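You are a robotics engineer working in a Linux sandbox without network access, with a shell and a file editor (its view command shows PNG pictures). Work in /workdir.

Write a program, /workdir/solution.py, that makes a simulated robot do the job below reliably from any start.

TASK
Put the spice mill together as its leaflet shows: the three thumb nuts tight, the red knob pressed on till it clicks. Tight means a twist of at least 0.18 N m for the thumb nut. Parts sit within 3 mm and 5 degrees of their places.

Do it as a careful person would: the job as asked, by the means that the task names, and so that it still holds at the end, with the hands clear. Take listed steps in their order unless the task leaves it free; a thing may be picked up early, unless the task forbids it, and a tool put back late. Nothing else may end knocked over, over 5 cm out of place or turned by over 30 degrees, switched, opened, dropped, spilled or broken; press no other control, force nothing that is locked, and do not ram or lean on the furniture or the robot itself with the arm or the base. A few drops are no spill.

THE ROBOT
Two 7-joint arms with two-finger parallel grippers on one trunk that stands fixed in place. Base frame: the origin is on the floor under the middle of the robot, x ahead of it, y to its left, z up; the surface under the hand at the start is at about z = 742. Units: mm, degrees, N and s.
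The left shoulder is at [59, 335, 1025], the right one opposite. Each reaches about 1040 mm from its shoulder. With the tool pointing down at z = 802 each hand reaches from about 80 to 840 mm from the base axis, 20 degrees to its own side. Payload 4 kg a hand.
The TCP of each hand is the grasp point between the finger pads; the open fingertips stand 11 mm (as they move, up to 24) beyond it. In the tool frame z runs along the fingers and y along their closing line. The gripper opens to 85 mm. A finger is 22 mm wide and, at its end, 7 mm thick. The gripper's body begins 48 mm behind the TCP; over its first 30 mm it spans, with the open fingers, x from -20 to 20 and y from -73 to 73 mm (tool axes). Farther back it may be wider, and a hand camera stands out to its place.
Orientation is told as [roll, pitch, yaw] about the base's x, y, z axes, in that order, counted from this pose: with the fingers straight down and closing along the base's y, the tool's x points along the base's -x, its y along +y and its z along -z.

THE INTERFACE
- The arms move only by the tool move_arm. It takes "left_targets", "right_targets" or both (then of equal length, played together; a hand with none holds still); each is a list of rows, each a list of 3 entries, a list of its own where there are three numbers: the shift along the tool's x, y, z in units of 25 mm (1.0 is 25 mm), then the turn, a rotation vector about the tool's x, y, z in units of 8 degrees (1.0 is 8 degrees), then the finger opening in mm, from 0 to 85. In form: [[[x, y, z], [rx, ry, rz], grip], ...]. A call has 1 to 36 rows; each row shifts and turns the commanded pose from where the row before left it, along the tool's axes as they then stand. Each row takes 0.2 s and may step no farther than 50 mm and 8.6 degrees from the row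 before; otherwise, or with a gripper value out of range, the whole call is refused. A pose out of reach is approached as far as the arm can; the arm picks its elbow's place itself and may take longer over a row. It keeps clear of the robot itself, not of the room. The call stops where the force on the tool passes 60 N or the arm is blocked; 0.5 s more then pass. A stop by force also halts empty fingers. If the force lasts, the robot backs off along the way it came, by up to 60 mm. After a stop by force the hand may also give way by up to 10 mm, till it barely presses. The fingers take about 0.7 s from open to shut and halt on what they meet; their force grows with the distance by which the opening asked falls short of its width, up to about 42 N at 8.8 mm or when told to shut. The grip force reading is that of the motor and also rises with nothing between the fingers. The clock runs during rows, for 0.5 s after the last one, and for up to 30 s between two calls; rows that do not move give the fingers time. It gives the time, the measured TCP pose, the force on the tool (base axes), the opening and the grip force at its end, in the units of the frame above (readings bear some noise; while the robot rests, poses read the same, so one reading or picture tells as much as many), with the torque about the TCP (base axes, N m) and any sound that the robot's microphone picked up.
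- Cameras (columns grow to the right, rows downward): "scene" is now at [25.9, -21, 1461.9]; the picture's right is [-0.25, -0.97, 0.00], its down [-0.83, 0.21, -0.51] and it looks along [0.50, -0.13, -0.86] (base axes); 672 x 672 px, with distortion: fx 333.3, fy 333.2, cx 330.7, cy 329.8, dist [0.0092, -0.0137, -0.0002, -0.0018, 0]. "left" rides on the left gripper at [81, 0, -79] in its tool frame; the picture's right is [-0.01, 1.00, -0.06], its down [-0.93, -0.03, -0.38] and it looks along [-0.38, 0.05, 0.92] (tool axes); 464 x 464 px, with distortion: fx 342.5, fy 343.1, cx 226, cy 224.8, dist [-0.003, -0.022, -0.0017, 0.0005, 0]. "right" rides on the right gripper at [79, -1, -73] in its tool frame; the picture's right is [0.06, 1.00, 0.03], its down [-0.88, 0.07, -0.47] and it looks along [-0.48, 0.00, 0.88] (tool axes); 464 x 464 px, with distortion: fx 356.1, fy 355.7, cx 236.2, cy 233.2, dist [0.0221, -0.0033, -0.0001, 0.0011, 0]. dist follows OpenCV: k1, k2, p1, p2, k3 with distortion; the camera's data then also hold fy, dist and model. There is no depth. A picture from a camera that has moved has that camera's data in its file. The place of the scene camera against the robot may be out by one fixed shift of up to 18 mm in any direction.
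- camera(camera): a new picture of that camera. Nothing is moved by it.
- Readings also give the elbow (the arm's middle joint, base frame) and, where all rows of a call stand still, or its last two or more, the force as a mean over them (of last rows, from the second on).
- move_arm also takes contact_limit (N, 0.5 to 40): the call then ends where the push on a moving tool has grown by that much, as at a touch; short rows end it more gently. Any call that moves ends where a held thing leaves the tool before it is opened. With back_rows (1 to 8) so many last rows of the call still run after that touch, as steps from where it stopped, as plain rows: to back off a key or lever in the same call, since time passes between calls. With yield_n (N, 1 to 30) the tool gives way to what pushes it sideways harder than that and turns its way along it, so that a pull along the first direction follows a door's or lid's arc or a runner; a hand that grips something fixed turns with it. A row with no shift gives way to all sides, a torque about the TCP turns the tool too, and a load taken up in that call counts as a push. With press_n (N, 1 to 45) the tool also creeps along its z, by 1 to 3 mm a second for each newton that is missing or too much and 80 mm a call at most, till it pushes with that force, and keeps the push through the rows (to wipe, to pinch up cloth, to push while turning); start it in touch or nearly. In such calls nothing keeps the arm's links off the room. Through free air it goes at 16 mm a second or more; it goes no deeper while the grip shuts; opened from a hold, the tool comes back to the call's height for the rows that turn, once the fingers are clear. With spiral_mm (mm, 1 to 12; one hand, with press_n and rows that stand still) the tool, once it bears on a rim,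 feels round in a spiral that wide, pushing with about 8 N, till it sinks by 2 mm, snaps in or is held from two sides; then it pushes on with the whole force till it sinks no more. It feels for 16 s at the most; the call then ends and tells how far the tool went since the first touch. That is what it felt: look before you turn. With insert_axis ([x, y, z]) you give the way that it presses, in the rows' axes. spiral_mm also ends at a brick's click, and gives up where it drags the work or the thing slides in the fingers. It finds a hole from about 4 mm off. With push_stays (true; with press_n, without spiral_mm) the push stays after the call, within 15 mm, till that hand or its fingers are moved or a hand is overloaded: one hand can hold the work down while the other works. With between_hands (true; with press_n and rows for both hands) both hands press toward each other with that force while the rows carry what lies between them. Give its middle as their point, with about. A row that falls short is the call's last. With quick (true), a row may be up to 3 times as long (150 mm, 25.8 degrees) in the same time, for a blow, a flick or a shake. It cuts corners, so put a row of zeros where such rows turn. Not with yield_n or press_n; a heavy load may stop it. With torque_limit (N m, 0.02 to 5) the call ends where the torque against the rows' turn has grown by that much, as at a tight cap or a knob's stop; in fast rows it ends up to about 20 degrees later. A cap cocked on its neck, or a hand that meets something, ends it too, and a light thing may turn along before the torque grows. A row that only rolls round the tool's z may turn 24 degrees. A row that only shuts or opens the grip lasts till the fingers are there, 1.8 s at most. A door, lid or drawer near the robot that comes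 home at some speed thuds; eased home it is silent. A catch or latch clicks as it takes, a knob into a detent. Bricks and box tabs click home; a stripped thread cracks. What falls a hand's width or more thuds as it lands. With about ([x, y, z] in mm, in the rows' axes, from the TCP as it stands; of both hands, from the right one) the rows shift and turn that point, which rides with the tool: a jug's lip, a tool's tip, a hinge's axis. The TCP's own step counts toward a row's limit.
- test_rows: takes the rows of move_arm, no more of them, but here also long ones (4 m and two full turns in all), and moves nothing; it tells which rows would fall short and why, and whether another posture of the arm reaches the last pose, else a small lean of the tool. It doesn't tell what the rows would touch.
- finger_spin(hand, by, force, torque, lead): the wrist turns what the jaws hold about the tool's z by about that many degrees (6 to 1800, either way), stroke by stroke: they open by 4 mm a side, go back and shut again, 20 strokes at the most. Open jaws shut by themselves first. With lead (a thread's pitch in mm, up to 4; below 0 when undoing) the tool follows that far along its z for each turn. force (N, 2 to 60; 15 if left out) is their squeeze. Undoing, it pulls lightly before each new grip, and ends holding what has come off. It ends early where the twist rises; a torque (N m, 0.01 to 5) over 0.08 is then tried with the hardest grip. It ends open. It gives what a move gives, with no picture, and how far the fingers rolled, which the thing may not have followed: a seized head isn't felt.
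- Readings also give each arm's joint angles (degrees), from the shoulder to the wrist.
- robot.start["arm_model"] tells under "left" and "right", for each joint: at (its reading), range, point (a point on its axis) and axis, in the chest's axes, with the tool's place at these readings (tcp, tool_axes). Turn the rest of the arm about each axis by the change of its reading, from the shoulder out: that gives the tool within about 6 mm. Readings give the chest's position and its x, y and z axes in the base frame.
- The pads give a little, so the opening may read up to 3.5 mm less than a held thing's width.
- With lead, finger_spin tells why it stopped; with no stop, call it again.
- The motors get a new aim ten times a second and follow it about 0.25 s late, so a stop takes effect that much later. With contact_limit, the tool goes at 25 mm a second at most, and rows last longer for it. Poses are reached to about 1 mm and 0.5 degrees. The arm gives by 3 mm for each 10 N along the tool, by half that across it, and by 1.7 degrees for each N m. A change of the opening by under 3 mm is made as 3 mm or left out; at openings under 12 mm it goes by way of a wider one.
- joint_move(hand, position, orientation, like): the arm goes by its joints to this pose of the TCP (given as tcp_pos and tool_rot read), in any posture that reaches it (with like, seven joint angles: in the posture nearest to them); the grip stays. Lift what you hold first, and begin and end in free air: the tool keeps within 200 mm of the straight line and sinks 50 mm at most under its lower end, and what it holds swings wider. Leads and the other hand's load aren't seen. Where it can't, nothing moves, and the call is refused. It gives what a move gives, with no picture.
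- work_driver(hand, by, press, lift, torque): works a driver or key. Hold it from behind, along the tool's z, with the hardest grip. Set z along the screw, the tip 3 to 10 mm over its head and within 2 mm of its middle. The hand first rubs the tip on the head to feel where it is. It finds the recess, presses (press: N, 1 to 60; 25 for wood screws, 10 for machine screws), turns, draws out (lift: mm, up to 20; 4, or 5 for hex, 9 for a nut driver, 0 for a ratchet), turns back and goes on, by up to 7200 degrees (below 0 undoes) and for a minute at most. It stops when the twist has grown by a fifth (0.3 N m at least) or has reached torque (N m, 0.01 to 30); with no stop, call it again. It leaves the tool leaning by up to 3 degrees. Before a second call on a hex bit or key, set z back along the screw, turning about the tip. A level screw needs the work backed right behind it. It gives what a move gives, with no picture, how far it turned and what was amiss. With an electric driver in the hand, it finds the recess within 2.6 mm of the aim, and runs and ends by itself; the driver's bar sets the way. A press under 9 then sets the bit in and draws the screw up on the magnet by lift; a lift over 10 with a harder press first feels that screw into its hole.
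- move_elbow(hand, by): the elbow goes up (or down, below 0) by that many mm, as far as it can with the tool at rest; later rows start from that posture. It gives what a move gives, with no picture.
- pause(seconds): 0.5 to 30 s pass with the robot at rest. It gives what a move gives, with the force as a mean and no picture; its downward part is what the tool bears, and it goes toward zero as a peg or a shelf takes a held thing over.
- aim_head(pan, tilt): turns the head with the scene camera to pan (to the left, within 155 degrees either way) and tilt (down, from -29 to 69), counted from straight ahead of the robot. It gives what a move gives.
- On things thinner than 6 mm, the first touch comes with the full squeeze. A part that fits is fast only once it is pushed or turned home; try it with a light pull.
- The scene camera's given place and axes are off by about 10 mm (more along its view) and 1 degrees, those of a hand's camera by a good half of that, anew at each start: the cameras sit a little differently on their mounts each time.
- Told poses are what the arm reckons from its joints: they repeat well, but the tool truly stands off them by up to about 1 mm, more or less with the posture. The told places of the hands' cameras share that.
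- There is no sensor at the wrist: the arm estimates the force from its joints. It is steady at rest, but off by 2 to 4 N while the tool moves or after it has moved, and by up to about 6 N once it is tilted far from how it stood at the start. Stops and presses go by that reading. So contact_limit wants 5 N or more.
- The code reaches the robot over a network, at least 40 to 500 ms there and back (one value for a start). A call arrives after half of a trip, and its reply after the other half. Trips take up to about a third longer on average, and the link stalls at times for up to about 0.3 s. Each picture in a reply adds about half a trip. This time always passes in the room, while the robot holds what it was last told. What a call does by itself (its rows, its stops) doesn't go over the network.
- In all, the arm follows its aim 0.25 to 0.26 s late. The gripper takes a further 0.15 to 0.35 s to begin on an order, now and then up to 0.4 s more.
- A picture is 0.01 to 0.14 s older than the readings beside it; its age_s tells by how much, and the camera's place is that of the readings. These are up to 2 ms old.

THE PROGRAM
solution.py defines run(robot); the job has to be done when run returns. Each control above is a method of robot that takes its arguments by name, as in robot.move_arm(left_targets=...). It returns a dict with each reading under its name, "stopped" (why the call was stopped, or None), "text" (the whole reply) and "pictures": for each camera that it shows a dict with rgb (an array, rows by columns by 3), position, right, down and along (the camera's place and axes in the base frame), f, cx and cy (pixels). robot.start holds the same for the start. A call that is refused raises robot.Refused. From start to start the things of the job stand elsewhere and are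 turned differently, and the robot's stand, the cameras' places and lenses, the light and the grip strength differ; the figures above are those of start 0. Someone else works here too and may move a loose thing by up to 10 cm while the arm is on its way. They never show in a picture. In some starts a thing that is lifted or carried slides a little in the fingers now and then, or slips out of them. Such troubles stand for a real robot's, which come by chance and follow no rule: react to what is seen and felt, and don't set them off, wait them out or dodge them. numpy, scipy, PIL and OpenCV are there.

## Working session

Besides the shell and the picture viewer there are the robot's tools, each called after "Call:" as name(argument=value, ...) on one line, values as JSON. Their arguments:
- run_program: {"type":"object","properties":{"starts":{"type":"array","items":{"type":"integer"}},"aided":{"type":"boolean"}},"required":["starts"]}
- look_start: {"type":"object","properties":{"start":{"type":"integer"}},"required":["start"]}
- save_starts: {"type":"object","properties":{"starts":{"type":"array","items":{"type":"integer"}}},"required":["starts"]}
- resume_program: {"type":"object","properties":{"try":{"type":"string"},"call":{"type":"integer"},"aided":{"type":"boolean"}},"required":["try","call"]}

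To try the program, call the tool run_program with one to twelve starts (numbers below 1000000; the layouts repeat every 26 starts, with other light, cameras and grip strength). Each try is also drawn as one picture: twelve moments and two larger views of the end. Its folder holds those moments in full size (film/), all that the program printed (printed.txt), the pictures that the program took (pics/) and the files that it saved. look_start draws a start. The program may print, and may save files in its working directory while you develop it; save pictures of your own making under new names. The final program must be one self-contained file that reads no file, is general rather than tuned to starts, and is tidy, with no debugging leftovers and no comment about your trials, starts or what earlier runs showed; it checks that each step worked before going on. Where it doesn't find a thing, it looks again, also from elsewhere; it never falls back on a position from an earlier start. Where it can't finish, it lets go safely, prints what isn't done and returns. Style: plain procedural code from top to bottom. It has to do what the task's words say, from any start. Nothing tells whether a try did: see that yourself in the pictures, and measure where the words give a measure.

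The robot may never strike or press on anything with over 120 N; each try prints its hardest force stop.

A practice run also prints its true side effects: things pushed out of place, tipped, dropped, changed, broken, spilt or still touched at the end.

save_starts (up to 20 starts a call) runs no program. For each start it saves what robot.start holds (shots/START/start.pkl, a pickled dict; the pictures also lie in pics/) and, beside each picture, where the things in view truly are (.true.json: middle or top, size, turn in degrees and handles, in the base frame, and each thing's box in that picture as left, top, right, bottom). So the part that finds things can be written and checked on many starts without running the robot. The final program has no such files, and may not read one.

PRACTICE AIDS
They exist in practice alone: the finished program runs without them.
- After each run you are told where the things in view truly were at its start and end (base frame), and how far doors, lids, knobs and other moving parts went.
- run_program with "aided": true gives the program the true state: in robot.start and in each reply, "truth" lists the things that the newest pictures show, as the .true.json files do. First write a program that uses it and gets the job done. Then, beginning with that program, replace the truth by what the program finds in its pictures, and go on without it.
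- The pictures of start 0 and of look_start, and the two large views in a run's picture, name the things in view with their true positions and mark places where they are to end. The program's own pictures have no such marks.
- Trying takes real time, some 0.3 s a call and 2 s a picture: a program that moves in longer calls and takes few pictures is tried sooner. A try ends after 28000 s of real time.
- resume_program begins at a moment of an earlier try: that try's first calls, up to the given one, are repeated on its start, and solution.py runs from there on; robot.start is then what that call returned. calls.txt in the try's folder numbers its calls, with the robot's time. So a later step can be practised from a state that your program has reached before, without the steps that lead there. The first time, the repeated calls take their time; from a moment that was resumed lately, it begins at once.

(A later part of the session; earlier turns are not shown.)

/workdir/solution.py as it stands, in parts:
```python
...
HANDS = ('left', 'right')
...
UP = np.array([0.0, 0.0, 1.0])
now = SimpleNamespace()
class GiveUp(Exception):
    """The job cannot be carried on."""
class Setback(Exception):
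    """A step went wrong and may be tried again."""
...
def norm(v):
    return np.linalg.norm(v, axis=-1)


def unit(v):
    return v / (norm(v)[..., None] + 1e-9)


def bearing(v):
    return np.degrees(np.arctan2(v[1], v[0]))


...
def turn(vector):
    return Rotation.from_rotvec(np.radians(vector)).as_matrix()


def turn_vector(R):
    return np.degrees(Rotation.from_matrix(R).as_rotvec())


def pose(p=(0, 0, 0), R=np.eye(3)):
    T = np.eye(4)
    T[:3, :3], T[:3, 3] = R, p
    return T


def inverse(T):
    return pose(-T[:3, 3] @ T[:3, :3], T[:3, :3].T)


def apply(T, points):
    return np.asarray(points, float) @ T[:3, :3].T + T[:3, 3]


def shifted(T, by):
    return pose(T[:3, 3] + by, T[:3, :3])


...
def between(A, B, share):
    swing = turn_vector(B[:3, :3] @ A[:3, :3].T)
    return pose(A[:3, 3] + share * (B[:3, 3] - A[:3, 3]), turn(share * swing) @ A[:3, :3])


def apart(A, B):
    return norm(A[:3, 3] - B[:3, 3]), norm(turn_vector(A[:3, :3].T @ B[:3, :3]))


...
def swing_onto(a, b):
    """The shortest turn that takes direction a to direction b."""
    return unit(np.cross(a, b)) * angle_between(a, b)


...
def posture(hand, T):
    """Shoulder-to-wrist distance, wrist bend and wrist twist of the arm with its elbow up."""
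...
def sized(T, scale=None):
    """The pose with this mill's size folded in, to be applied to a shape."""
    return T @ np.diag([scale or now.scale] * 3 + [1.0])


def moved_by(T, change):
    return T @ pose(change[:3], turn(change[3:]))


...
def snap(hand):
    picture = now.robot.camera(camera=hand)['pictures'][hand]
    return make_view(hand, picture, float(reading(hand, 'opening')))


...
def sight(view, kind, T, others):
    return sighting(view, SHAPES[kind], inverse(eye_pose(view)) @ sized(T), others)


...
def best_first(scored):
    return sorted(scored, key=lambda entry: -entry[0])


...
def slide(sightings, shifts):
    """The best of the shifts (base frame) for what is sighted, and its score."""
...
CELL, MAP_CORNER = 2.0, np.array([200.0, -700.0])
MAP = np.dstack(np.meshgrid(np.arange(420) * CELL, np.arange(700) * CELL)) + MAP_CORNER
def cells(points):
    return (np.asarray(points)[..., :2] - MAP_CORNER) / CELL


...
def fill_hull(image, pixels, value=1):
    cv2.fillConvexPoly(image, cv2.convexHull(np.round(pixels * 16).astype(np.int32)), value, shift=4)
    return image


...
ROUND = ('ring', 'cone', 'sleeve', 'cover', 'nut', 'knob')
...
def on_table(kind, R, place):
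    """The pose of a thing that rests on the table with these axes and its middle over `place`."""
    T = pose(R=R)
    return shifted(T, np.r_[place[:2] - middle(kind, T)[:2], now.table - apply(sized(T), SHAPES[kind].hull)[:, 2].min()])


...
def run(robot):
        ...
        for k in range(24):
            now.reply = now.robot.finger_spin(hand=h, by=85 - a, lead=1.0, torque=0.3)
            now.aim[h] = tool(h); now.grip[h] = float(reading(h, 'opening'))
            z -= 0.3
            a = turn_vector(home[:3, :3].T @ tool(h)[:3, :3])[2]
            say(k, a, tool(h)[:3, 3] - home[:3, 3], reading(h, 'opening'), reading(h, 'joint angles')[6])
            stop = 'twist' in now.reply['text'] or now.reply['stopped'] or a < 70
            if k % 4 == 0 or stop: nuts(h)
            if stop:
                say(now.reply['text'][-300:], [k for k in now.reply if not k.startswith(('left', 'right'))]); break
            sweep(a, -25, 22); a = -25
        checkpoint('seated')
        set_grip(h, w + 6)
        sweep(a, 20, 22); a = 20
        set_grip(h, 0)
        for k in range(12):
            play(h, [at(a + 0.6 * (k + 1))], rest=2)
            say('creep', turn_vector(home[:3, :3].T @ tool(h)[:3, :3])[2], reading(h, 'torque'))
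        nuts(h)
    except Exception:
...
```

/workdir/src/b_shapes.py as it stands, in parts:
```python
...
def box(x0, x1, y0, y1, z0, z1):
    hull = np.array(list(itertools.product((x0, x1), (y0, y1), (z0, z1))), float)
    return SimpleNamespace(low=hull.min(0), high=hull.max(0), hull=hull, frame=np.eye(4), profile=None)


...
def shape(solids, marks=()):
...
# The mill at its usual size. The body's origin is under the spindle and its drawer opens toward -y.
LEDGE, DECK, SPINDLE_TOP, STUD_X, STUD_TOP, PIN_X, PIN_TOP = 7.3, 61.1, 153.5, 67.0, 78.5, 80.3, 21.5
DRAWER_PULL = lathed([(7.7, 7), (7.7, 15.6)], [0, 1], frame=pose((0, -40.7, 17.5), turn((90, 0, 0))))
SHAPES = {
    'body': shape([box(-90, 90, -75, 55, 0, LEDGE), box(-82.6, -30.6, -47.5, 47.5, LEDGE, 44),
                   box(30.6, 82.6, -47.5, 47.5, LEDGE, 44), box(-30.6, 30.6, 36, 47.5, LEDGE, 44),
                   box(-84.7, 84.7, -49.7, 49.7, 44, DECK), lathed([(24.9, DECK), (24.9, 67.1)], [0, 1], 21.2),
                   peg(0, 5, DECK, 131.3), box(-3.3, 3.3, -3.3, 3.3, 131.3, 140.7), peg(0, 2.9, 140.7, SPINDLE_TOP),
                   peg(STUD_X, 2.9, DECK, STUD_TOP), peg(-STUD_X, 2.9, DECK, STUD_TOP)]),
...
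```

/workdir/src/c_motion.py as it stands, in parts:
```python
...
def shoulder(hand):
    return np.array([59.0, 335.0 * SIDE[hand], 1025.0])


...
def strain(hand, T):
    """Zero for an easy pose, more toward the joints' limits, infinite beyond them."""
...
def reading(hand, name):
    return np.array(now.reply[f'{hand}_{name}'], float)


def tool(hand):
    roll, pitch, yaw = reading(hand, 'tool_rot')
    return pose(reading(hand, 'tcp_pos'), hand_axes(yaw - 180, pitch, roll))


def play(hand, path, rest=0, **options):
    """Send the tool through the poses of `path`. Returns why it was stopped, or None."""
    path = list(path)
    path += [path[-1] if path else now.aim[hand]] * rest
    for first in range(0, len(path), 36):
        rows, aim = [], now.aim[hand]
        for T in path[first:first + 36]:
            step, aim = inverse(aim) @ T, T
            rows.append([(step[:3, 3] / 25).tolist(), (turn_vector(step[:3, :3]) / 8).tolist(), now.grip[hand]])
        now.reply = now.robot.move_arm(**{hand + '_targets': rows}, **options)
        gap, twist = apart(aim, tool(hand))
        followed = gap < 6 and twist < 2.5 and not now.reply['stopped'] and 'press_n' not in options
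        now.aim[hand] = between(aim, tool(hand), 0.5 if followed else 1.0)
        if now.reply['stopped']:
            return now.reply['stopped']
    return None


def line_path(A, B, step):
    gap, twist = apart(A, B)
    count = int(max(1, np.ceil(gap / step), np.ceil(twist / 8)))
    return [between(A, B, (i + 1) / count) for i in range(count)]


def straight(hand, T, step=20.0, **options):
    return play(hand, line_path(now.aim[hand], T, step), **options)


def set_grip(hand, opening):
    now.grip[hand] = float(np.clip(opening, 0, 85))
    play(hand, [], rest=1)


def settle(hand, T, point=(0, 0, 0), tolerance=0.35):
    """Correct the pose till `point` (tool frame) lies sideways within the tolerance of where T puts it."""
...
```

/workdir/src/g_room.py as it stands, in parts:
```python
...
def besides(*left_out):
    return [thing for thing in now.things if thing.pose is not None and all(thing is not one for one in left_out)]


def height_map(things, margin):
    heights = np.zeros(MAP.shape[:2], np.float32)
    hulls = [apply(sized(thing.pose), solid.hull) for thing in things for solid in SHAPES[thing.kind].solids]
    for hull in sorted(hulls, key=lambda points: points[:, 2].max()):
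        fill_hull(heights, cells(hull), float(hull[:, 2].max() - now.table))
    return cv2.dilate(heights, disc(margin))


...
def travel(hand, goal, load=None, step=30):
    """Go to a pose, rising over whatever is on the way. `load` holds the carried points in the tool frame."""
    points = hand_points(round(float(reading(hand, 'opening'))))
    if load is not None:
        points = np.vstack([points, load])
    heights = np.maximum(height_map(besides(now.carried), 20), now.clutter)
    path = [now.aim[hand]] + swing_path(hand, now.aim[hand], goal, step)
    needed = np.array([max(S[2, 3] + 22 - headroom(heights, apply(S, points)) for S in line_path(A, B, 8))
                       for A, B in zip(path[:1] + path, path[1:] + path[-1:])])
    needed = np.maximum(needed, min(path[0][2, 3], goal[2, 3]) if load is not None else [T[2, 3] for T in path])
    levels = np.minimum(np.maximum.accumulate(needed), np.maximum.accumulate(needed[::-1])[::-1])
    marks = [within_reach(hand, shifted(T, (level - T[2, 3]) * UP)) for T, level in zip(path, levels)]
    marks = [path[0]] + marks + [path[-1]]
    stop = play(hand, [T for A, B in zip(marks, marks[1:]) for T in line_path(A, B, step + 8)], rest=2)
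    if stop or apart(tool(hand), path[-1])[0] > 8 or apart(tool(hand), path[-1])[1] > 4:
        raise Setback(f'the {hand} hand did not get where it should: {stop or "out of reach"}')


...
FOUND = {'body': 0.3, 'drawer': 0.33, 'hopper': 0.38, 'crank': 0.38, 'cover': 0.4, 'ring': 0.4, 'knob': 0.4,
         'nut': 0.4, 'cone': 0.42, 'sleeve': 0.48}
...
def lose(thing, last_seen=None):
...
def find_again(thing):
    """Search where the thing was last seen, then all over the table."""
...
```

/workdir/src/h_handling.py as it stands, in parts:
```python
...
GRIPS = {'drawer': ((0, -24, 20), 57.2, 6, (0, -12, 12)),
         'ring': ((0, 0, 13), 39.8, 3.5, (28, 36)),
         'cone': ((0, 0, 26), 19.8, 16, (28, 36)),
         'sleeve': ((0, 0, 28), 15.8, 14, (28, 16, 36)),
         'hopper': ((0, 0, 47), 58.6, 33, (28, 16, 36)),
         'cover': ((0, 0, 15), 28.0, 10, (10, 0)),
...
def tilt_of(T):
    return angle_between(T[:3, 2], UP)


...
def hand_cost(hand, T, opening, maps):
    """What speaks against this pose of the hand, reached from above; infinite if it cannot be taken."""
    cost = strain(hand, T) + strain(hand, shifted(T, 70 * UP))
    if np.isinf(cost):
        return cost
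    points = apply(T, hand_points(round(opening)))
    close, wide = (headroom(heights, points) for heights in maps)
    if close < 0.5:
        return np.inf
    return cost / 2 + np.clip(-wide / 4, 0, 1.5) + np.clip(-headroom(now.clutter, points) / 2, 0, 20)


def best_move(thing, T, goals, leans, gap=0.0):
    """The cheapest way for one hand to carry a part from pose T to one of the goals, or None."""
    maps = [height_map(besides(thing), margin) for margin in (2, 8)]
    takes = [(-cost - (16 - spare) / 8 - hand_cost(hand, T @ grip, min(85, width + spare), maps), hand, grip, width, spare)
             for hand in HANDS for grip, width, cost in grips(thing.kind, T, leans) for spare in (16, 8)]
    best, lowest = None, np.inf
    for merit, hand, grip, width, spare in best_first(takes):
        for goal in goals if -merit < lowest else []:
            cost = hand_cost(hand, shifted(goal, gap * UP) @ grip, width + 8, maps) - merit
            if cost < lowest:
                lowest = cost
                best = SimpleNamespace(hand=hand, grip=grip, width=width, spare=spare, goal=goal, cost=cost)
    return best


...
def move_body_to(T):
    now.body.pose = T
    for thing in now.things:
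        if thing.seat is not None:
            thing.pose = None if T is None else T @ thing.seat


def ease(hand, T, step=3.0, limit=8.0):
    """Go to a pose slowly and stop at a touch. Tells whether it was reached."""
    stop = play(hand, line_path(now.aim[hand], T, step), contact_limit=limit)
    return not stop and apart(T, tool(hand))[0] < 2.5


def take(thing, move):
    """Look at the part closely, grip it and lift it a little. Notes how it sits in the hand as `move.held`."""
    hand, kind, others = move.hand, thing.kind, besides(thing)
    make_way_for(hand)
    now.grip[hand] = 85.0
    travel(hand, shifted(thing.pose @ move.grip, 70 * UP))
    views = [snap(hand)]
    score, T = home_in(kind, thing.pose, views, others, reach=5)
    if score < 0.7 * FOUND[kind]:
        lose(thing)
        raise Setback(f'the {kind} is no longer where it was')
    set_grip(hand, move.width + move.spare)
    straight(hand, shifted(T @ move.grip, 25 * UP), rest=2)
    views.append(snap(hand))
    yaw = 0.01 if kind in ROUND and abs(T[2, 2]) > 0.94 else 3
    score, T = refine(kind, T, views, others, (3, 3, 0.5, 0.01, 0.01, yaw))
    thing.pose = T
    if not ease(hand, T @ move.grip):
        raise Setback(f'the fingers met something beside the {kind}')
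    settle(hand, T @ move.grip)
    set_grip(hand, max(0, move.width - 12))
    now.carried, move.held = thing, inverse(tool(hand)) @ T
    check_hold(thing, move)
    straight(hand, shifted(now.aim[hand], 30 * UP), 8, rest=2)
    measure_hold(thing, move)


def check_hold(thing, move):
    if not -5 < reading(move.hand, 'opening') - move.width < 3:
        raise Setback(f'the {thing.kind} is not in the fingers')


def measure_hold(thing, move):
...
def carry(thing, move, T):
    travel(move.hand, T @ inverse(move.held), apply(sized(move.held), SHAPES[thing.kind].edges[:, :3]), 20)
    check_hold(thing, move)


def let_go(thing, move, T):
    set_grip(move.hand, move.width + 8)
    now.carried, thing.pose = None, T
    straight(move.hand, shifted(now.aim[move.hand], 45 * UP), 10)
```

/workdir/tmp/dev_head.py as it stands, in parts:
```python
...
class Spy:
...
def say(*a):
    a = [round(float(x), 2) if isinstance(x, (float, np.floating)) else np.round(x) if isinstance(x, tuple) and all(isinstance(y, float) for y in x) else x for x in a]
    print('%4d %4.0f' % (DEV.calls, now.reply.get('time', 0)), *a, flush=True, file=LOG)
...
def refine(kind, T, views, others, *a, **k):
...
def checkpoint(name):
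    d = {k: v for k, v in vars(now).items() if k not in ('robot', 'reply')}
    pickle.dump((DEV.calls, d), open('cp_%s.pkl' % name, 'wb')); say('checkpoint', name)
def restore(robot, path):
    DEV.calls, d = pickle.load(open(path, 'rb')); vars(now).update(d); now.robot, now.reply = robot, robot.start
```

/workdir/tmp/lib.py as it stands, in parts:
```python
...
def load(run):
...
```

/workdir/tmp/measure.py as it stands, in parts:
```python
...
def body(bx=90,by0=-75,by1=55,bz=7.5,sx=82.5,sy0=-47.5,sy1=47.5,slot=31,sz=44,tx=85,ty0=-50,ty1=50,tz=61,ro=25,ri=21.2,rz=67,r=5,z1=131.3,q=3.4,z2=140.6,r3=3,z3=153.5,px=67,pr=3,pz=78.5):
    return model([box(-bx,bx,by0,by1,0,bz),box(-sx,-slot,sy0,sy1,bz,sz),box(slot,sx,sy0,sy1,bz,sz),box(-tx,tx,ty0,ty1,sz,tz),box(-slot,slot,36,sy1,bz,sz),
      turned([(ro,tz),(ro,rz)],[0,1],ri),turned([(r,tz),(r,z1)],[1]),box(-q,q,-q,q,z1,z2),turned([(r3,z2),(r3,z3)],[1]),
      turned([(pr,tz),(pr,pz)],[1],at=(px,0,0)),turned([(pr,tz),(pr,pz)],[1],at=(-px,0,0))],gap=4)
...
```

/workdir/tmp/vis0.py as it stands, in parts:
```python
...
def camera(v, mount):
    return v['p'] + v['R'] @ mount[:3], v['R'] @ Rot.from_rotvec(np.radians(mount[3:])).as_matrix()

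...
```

```bash
cd /workdir && python - <<'E'
s=open('src/c_motion.py').read()
a=s.index("def play("); b=s.index("def line_path(")
s=s[:a]+'''def play(hand, path, rest=0, **options):
    """Send the tool through the poses of `path`; a number in it is a new opening. Returns why it was stopped."""
    path = [*path, *[None] * rest]
    for first in range(0, len(path), 36):
        rows, aim = [], now.aim[hand]
        for entry in path[first:first + 36]:
            step = np.eye(4)
            if np.ndim(entry):
                step, aim = inverse(aim) @ entry, entry
            elif entry is not None:
                now.grip[hand] = float(np.clip(entry, 0, 85))
            rows.append([(step[:3, 3] / 25).tolist(), (turn_vector(step[:3, :3]) / 8).tolist(), now.grip[hand]])
        now.reply = now.robot.move_arm(**{hand + '_targets': rows}, **options)
        gap, twist = apart(aim, tool(hand))
        followed = gap < 6 and twist < 2.5 and not now.reply['stopped'] and 'press_n' not in options
        now.aim[hand] = between(aim, tool(hand), 0.5 if followed else 1.0)
        if now.reply['stopped'] or ((gap > 15 or twist > 6) and 'press_n' not in options):
            return now.reply['stopped'] or 'out of reach'
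    return None


'''+s[b:]
s=s.replace("""    now.grip[hand] = float(np.clip(opening, 0, 85))
    play(hand, [], rest=1)
""","""    play(hand, [opening])
""")
open('src/c_motion.py','w').write(s)

s=open('src/g_room.py').read()
s=s.replace('''    if stop or apart(tool(hand), path[-1])[0] > 8 or apart(tool(hand), path[-1])[1] > 4:
        raise Setback(f'the {hand} hand did not get where it should: {stop or "out of reach"}')
''','''    if stop:
        now.failed.append((hand, goal))
        raise Setback(f'the {hand} hand did not get where it should: {stop}')
''')
open('src/g_room.py','w').write(s)

s=open('src/h_handling.py').read()
s=s.replace("def best_move(thing, T, goals, leans, gap=0.0):","def best_move(thing, T, goals, leans, work_cost=lambda hand, at: 0):")
s=s.replace("""            cost = hand_cost(hand, shifted(goal, gap * UP) @ grip, width + 8, maps) - merit
""","""            cost = work_cost(hand, goal @ grip) - merit
            cost += hand_cost(hand, goal @ grip, width + 8, maps) if cost < lowest else 0
""")
s=s.replace("""    return cost / 2 + np.clip(""","""    cost += 4 * sum(who == hand and apart(T, at)[0] < 120 and apart(T, at)[1] < 20 for who, at in now.failed)
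    return cost / 2 + np.clip(""")
a=s.index("def ease("); b=s.index("def take(")
s=s[:a]+'''def ease(hand, T, step=2.5, limit=6.0):
    """Go to a pose slowly. Tells whether it was reached; a touch counts once it comes twice at the same place."""
    for _ in range(6):
        before = tool(hand)
        if not straight(hand, T, step, contact_limit=limit):
            break
        if apart(before, tool(hand))[0] < 1.2:
            break
        step = 1.0
    return apart(T, tool(hand))[0] < 2


'''+s[b:]
s+='''

def free_spots(thing, avoid):
    """Places on the bare table with room for the part, the handiest first."""
    taken = (height_map(besides(thing), 0) + height_map([now.body], 25) + now.clutter + avoid) > 0
    room = cv2.distanceTransform(np.uint8(~taken), cv2.DIST_L2, 3) * CELL - SHAPES[thing.kind].radius * now.scale
    reach = np.maximum(*(norm(MAP - shoulder(hand)[:2]) for hand in HANDS))
    merit = (np.minimum(room, 50) / 20 - norm(MAP - thing.pose[:2, 3]) / 250 - np.clip(reach - 650, 0, 100) / 100
             - np.maximum(0, 440 - MAP[..., 0]) / 40)
    merit[(room < 18) | (abs(MAP[..., 0] - 560) > 190) | (abs(MAP[..., 1]) > 480)] = -np.inf
    for _ in range(40):
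        cell = np.unravel_index(merit.argmax(), merit.shape)
        if np.isfinite(merit[cell]):
            yield MAP[cell]
        merit[norm(MAP - MAP[cell]) < 50] = -np.inf


def righted(thing):
    """Axes to set the part down with: upright, or failing that turned as far toward upright as a hand can."""
    R = thing.pose[:3, :3]
    swing, tilt = swing_onto(R[:, 2], UP), tilt_of(thing.pose)
    axes = [unit(swing)] if tilt < 170 else [R @ turn(yaw * UP)[:, 0] for yaw in range(0, 360, 45)]
    for angle in [tilt] + [angle for angle in (105, 90, 55) if angle < tilt - 5]:
        yield [turn(yaw * UP) @ turn(angle * axis) @ R for axis in axes for yaw in range(0, 360, 15)]


def plan_shift(thing, usable, avoid):
    """A move that puts the part on a free spot, if possible so that `usable` holds for its new pose."""
    leans = (0, 15, 30, 45, -15) if tilt_of(thing.pose) < 20 else (40, 50, -30, -40, 60, 0)
    for choosy, all_axes in itertools.product((True, False), righted(thing)):
        for spot in itertools.islice(free_spots(thing, avoid), 40 if choosy else 6):
            goals = [shifted(on_table(thing.kind, R, spot), 0.5 * UP) for R in all_axes]
            if choosy:
                goals = [goal for goal in goals if tilt_of(goal) < 5]
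                alike = thing.kind in ROUND
                goals = (goals if any(map(usable, goals[:1])) else []) if alike else list(filter(usable, goals))
            move = goals and best_move(thing, thing.pose, goals, leans)
            if move:
                return move
    return None


def set_down(thing, move):
    carry(thing, move, shifted(move.goal, 25 * UP))
    measure_hold(thing, move)
    ease(move.hand, move.goal @ inverse(move.held), 2)
    let_go(thing, move, move.goal)


def shift(thing, usable=lambda T: True, avoid=0):
    """Put a part elsewhere on the table, or else a neighbour that keeps the hand from it."""
    loose = [other for other in besides(now.body) if other.seat is None]
    for other in sorted(loose, key=lambda other: norm(other.pose[:3, 3] - thing.pose[:3, 3]))[:4]:
        around = 0 if other is thing else norm(MAP - thing.pose[:2, 3]) < 130
        move = plan_shift(other, usable if other is thing else lambda T: True, avoid + around)
        if move:
            take(other, move)
            return set_down(other, move)
    raise GiveUp(f'no hand can get at the {thing.kind}')


def fetch(kind, places, work_cost=lambda hand, at: 0):
    """Pick up such a part with a grip that can take it to one of the places (body frame)."""
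    def direct(thing, T):
        return tilt_of(T) < 20 and best_move(thing, T, now.body.pose @ places, GRIPS[kind][3], work_cost)

    for _ in range(6):
        for thing in now.things:
            if thing.pose is None and thing.kind in ('body', kind):
                find_again(thing)
        loose = [thing for thing in now.things if thing.kind == kind and thing.seat is None]
        moves = [(-move.cost, thing, move) for thing in loose if (move := direct(thing, thing.pose))]
        if moves:
            _, thing, move = best_first(moves)[0]
            move.place = inverse(now.body.pose) @ move.goal
            take(thing, move)
            return thing, move
        shift(loose[0], functools.partial(direct, loose[0]), drawer_lane(now.body.pose) * (kind == 'drawer'))
    raise GiveUp(f'the {kind} cannot be held the way it has to go on')
'''
open('src/h_handling.py','w').write(s)
s=open('src/b_shapes.py').read()
s=s.replace("7.3, 61.1, 153.5","7.3, 61.1, 153.5")
open('src/b_shapes.py','w').write(s)
E
cat > src/i_steps.py <<'E'


# ---------------------------------------------------------------- the leaflet's steps

ANY_YAW = range(0, 360, 15)
PITCH, TIGHT = 1.0, 0.3


def on_mill(x, y, z, yaw=0):
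    return pose(np.multiply((x, y, z), now.scale), turn(yaw * UP))


def drawer_lane(body):
    """The cells of the map over which the drawer and the hand come to the slot."""
    lane = box(-55, 55, -175, -60, 0, 0).hull
    return fill_hull(np.zeros(MAP.shape[:2], np.uint8), cells(apply(sized(body), lane)))


def tool_for(move, rise=0.0):
    """The tool's pose with the held part this much over its place on the mill."""
    return shifted(now.body.pose @ move.place @ inverse(move.held), rise * UP)


def measure_body(views, thing, move):
    """Find the body anew in pictures taken with the part in the hand."""
    hiding = besides(now.body, thing) + [SimpleNamespace(kind=thing.kind, pose=view.tool @ move.held) for view in views]
    score, T = refine('body', now.body.pose, views, hiding, (3, 3, 1, 0.01, 0.01, 2), (8, 5, 3, 2, 2))
    if score < 0.7 * FOUND['body']:
        lose(now.body)
        raise Setback('the body is no longer where it was')
    move_body_to(T)


def bring_over(thing, move, pin_top):
    """Hold the part just over the pin that it goes on, having measured both with the same camera."""
    rise = pin_top * now.scale - move.place[2, 3]
    back = -unit(tool_for(move)[:3, 0] * [1, 1, 0])
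    carry(thing, move, shifted(now.body.pose @ move.place, (rise + 45) * UP + 25 * back))
    views = [snap(move.hand)]
    straight(move.hand, tool_for(move, rise + 40))
    straight(move.hand, tool_for(move, rise + 8), 8, rest=3)
    measure_hold(thing, move)
    measure_body(views + [snap(move.hand)], thing, move)
    settle(move.hand, tool_for(move, rise + 3), move.held[:3, 3], 0.25)


def height_left(move):
    return (tool(move.hand) - tool_for(move))[2, 3]


def lower(thing, move, enough):
    """Let the part down till it is no more than `enough` over its place, feeling for the hole if it sticks."""
    for _ in range(4):
        ease(move.hand, tool_for(move), 2.5 if height_left(move) > 30 else 1.2)
        check_hold(thing, move)
        if height_left(move) < enough:
            return
        play(move.hand, [], rest=3, press_n=8, spiral_mm=3, insert_axis=(-now.aim[move.hand][2, :3]).tolist())
        move.place = shifted(move.place, ((tool(move.hand) - tool_for(move))[:3, 3] * [1, 1, 0]) @ now.body.pose[:3, :3])
    raise Setback(f'the {thing.kind} does not go on')


def leave(thing, move, seat):
    thing.seat = seat
    let_go(thing, move, now.body.pose @ seat)


def stack(kind, height, drop, yaws=ANY_YAW):
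    """Thread a part on the spindle and let it go `drop` over its seat."""
    thing, move = fetch(kind, [on_mill(0, 0, height + drop, yaw) for yaw in yaws])
    bring_over(thing, move, SPINDLE_TOP)
    lower(thing, move, 2.0)
    leave(thing, move, on_mill(0, 0, height, bearing(move.place[:3, 0])))


def rolled(T, angle):
    return moved_by(T, (0, 0, 0, 0, 0, angle))


def rolling(T, start, end):
    return [rolled(T, angle) for angle in np.linspace(start, end, int(abs(end - start) / 23.5) + 2)[1:]]


def nut_gap(thing, hand):
    """How far the nut between the open fingers still stands over its seat."""
    views, seat = [snap(hand)], now.body.pose @ thing.seat
    _, rise = slide([sight(views[0], 'nut', shifted(seat, 3 * UP), besides(thing))], np.outer(np.arange(-4, 5, 0.3), UP))
    score, T = refine('nut', shifted(seat, 3 * UP + rise), views, besides(thing), (0.1, 0.1, 2, 0.01, 0.01, 0.01), (3, 2, 2))
    return (T - seat)[2, 3]


def screw_on(x, height, stud_top, swing):
    """Set a thumb nut on its stud, run it down in strokes of the wrist, and tighten it."""
    def work_cost(hand, at):
        beside_hopper = x != 0 and abs(at[:3, 0] @ now.body.pose[:3, 0]) < 0.99
        return np.inf if beside_hopper else max(strain(hand, rolled(at, angle)) for angle in (-swing, swing))

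    thing, move = fetch('nut', [on_mill(x, 0, height, yaw) for yaw in ANY_YAW], work_cost)
    hand = move.hand
    bring_over(thing, move, stud_top)
    lower(thing, move, 9.0)
    thing.seat, width, gap = on_mill(x, 0, height), float(reading(hand, 'opening')), height_left(move)
    say('contact', gap)
    straight(hand, tool_for(move, gap - 0.7), 1)
    at = now.aim[hand]
    play(hand, rolling(at, 0, swing) + [None, width + 8] + rolling(at, swing, 0), rest=2)
    for _ in range(12):
        gap = nut_gap(thing, hand)
        say('gap', gap)
        straight(hand, tool_for(move, max(gap, 0)), 2)
        strokes = min(6, int((gap - 0.8) / PITCH * 180 / swing))
        if strokes < 1:
            break
        at = now.aim[hand]
        stroke = [None, width - 2, *rolling(at, -swing, swing), None, width + 8]
        play(hand, rolling(at, 0, -swing) + (stroke + rolling(at, swing, -swing)) * (strokes - 1) + stroke + rolling(at, swing, 0), rest=2)
    for _ in range(16):
        straight(hand, rolled(tool_for(move, 0.5), -swing))
        now.reply = now.robot.finger_spin(hand=hand, by=2 * swing, lead=PITCH, torque=TIGHT)
        now.aim[hand], now.grip[hand] = tool(hand), float(reading(hand, 'opening'))
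        if 'twist' in now.reply['text'] or now.reply['stopped']:
            say({k: v for k, v in now.reply.items() if not k.startswith(('left', 'right', 'text', 'truth', 'chest', 'head'))})
            break
    straight(hand, tool_for(move, 0.5), rest=2)
    say('end gap', nut_gap(thing, hand))
    now.dev = thing, move
    checkpoint('tight%d' % x)
    leave(thing, move, thing.seat)
E
cat > tmp/exp3.py <<'E'

def run(robot):
    restore(Spy(robot), '/workdir/runs/014_start2/cp_hopper.pkl')
    now.failed = []
    try:
        screw_on(-STUD_X, 66.5, STUD_TOP, 35)
        screw_on(STUD_X, 66.5, STUD_TOP, 35)
        checkpoint('nuts')
        stack('cover', 111.5, 1)
        checkpoint('cover')
        stack('crank', 131.5, 0.5, [0])
        checkpoint('crank')
        screw_on(0, 141, SPINDLE_TOP, 58)
        checkpoint('top')
    except Exception:
        say(traceback.format_exc())
E
cat src/*.py tmp/dev_head.py tmp/exp3.py > solution.py
```

```text
(no output)
```

Call:
resume_program(try="014_start2", call=219, aided=true)

```text
start 2: the program ran to its end; ended at 433 s after 11 calls; force stops 0; side effects: mill nut1 is still touched; picture: runs/018_start2/film.png
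truly, at the start (base frame, mm): spice mill body middle [484.0, 118.0, 813.0], turned -4.0 degrees; mill drawer middle [616.0, 307.0, 749.0], turned 81.0 degrees; grinding ring middle [753.0, -245.0, 740.0], turned 74.0 degrees; grinding cone middle [653.0, 95.0, 747.0], turned -151.0 degrees; brass hopper middle [567.0, -223.0, 760.0], turned -172.0 degrees; spindle sleeve middle [825.0, 60.0, 752.0], turned 70.0 degrees; hopper cover middle [706.0, -36.0, 741.0], turned -29.0 degrees; crank middle [732.0, 198.0, 742.0], turned -44.0 degrees; thumb nut middle [607.0, -59.0, 738.0], turned 50.0 degrees; thumb nut middle [640.0, -93.0, 738.0], turned 49.0 degrees; thumb nut middle [516.0, -84.0, 738.0], turned -39.0 degrees; crank knob middle [714.0, 322.0, 743.0], turned -143.0 degrees
truly, at the end (base frame, mm): spice mill body middle [484.0, 118.0, 813.0], turned -4.0 degrees; mill drawer middle [484.0, 115.0, 757.0], turned -4.0 degrees; grinding ring middle [485.0, 129.0, 806.0], turned 101.0 degrees; grinding cone middle [485.0, 129.0, 813.0], turned -155.0 degrees; brass hopper middle [486.0, 129.0, 826.0], turned 176.0 degrees; spindle sleeve middle [486.0, 129.0, 850.0], turned 5.0 degrees; hopper cover middle [706.0, -36.0, 741.0], turned -29.0 degrees; crank middle [732.0, 198.0, 742.0], turned -44.0 degrees; thumb nut middle [607.0, -59.0, 738.0], turned 50.0 degrees; thumb nut middle [612.0, -69.0, 775.0], turned 38.0 degrees; thumb nut middle [516.0, -84.0, 738.0], turned -39.0 degrees; crank knob middle [714.0, 322.0, 743.0], turned -143.0 degrees; spice mill leaflet middle [955.0, 23.0, 857.0], turned -87.0 degrees
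```

```bash
cd /workdir && d=$(ls -d runs/* | tail -1); echo $d; cat $d/log.txt | sed "s/{'hand.*0.3}//; s/the force on the tool changed.*tool got/touch/" | cut -c1-430
```

```text
runs/018_start2
 222  419   fit 1 take nut 0.42 [-0.27  0.18 -0.04] [ 0. -0.  0.]
 225  423   fit 2 take nut 0.42 [-0.12 -0.36 -0.29] [0. 0. 0.]
 229  430   fit 3 measure_hold nut 0.23 [-0.01 -0.3  -0.  ] [ 0. -0.  0.]
 230  430    > move_arm {} right hand out of reach, approached as far as the arm can: row 4 (row 4: joint 1 at its end (1 is at the shoulder); short by 20.0 mm and 5.0 degrees) [0.2, -0.8, -1.1]
 230  433 Traceback (most recent call last):
  File "solution.py", line 1349, in run
    screw_on(-STUD_X, 66.5, STUD_TOP, 35)
    ~~~~~~~~^^^^^^^^^^^^^^^^^^^^^^^^^^^^^
  File "solution.py", line 1266, in screw_on
    bring_over(thing, move, stud_top)
    ~~~~~~~~~~^^^^^^^^^^^^^^^^^^^^^^^
  File "solution.py", line 1204, in bring_over
    carry(thing, move, shifted(now.body.pose @ move.place, (rise + 45) * UP + 25 * back))
    ~~~~~^^^^^^^^^^^^^^^^^^^^^^^^^^^^^^^^^^^^^^^^^^^^^^^^^^^^^^^^^^^^^^^^^^^^^^^^^^^^^^^^
  File "solution.py", line 1080, in carry
    travel(move.hand, T @ inverse(move.held), apply(sized(move.held), SHAPES[thing.kind].edges[:, :3]), 20)
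    ~~~~~~^^^^^^^^^^^^^^^^^^^^^^^^^^^^^^^^^^^^^^^^^^^^^^^^^^^^^^^^^^^^^^^^^^^^^^^^^^^^^^^^^^^^^^^^^^^^^^^^^
  File "solution.py", line 808, in travel
    raise Setback(f'the {hand} hand did not get where it should: {stop}')
<run_path>.Setback: the right hand did not get where it should: out of reach
```

```bash
cd /workdir && python - <<'E'
import pickle,numpy as np
d=pickle.load(open('shots/2/start.pkl','rb'))
m=d['arm_model']['right']
print({k:v for k,v in m.items() if k!='joints'})
for j in m['joints']: print(j)
print([j['range'] for j in d['arm_model']['left']['joints']])
E
cat > tmp/exp4.py <<'E'

def run(robot):
    now.robot, now.reply = Spy(robot), robot.start
    for h in HANDS:
        say(h, reading(h,'joint angles'), reading(h,'elbow'), reading(h,'tcp_pos'), reading(h,'tool_rot'), posture(h, tool(h)))
    for k in range(2):
        now.reply = now.robot.move_elbow(hand='right', by=200)
        h='right'
        say(h, reading(h,'joint angles'), reading(h,'elbow'), reading(h,'tcp_pos'), reading(h,'tool_rot'), posture(h, tool(h)))
E
cat src/*.py tmp/dev_head.py tmp/exp4.py > solution.py
```

```text
{'at': [11.46, 19.84, -26.7, 73.98, 8.69, 88.19, 142.92], 'range': [[-175.0, 175.0], [-126.0, 126.0], [-175.0, 175.0], [2.0, 145.0], [-175.0, 175.0], [-117.0, 117.0], [-175.0, 175.0]], 'point': [[60.0, -330.0, -128.4], [61.1, -335.3, 0.0], [132.3, -327.3, 197.9], [198.5, -308.1, 396.8], [361.0, -177.5, 391.1], [445.3, -113.5, 387.8], [445.1, -113.2, 220.3]], 'axis': [[0.0, 0.0, 1.0], [-0.1987, 0.9801, 0.0], [-0.3326, -0.0674, -0.9407], [-0.5918, 0.7915, 0.1525], [-0.7976, -0.6024, 0.0318], [-0.6027, 0.798, 0.0014], [0.001, -0.001, 1.0]], 'slides': [False, False, False, False, False, False, False], 'tcp': [444.9, -113.1, 78.3], 'tool_axes': [[-1.0, 0.0003, 0.001], [0.0003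, 1.0, 0.001], [-0.001, 0.001, -1.0]]}Traceback (most recent call last):
  File "<stdin>", line 5, in <module>
KeyError: 'joints'
```

Call:
resume_program(try="018_start2", call=230)

```text
start 2: the program ran to its end; ended at 435 s after 2 calls; force stops 0; side effects: mill nut1 is still touched; picture: runs/019_start2/film.png
truly, at the start (base frame, mm): spice mill body middle [484.0, 118.0, 813.0], turned -4.0 degrees; mill drawer middle [616.0, 307.0, 749.0], turned 81.0 degrees; grinding ring middle [753.0, -245.0, 740.0], turned 74.0 degrees; grinding cone middle [653.0, 95.0, 747.0], turned -151.0 degrees; brass hopper middle [567.0, -223.0, 760.0], turned -172.0 degrees; spindle sleeve middle [825.0, 60.0, 752.0], turned 70.0 degrees; hopper cover middle [706.0, -36.0, 741.0], turned -29.0 degrees; crank middle [732.0, 198.0, 742.0], turned -44.0 degrees; thumb nut middle [607.0, -59.0, 738.0], turned 50.0 degrees; thumb nut middle [640.0, -93.0, 738.0], turned 49.0 degrees; thumb nut middle [516.0, -84.0, 738.0], turned -39.0 degrees; crank knob middle [714.0, 322.0, 743.0], turned -143.0 degrees
truly, at the end (base frame, mm): spice mill body middle [484.0, 118.0, 813.0], turned -4.0 degrees; mill drawer middle [484.0, 115.0, 757.0], turned -4.0 degrees; grinding ring middle [485.0, 129.0, 806.0], turned 101.0 degrees; grinding cone middle [485.0, 129.0, 813.0], turned -155.0 degrees; brass hopper middle [486.0, 129.0, 826.0], turned 176.0 degrees; spindle sleeve middle [486.0, 129.0, 850.0], turned 5.0 degrees; hopper cover middle [706.0, -36.0, 741.0], turned -29.0 degrees; crank middle [732.0, 198.0, 742.0], turned -44.0 degrees; thumb nut middle [607.0, -59.0, 738.0], turned 50.0 degrees; thumb nut middle [612.0, -69.0, 775.0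], turned 38.0 degrees; thumb nut middle [516.0, -84.0, 738.0], turned -39.0 degrees; crank knob middle [714.0, 322.0, 743.0], turned -143.0 degrees; spice mill leaflet middle [955.0, 23.0, 857.0], turned -87.0 degrees
```

```bash
cd /workdir && d=$(ls -d runs/* | tail -1); echo $d; cat $d/log.txt | cut -c1-430
```

```text
runs/019_start2
   0  433 left [  5.2   1.2  35.5 108.7  -0.7  70.3  30.7] [  73.1  334.8 1444.9] [ 331.3  480.1 1029.8] [  0.    0.  179.8] [440.  70. -28.]
   0  433 right [175.3 -79.9  95.3  68.8  78.6  88.6  15.5] [ 473.2 -351.  1105. ] [611.3 -68.3 794.7] [  -0.1    0.2 -100.9] [618.  59.  54.]
   1  433    > move_elbow {'hand': 'right', 'by': 200} right hand out of reach, approached as far as the arm can: row 1 [0.2, -0.8, -1.0]
   1  434 right [175.3 -79.9  95.4  68.8  78.5  88.6  15.6] [ 473.2 -351.  1105. ] [611.4 -68.3 794.9] [  -0.1    0.2 -100.9] [618.  59.  54.]
   2  434    > move_elbow {'hand': 'right', 'by': 200} right hand out of reach, approached as far as the arm can: row 1 [0.1, -0.8, -0.9]
   2  435 right [175.3 -79.9  95.4  68.8  78.5  88.6  15.6] [ 473.2 -351.  1105. ] [611.4 -68.3 794.8] [  -0.1    0.2 -100.9] [618.  59.  54.]
```

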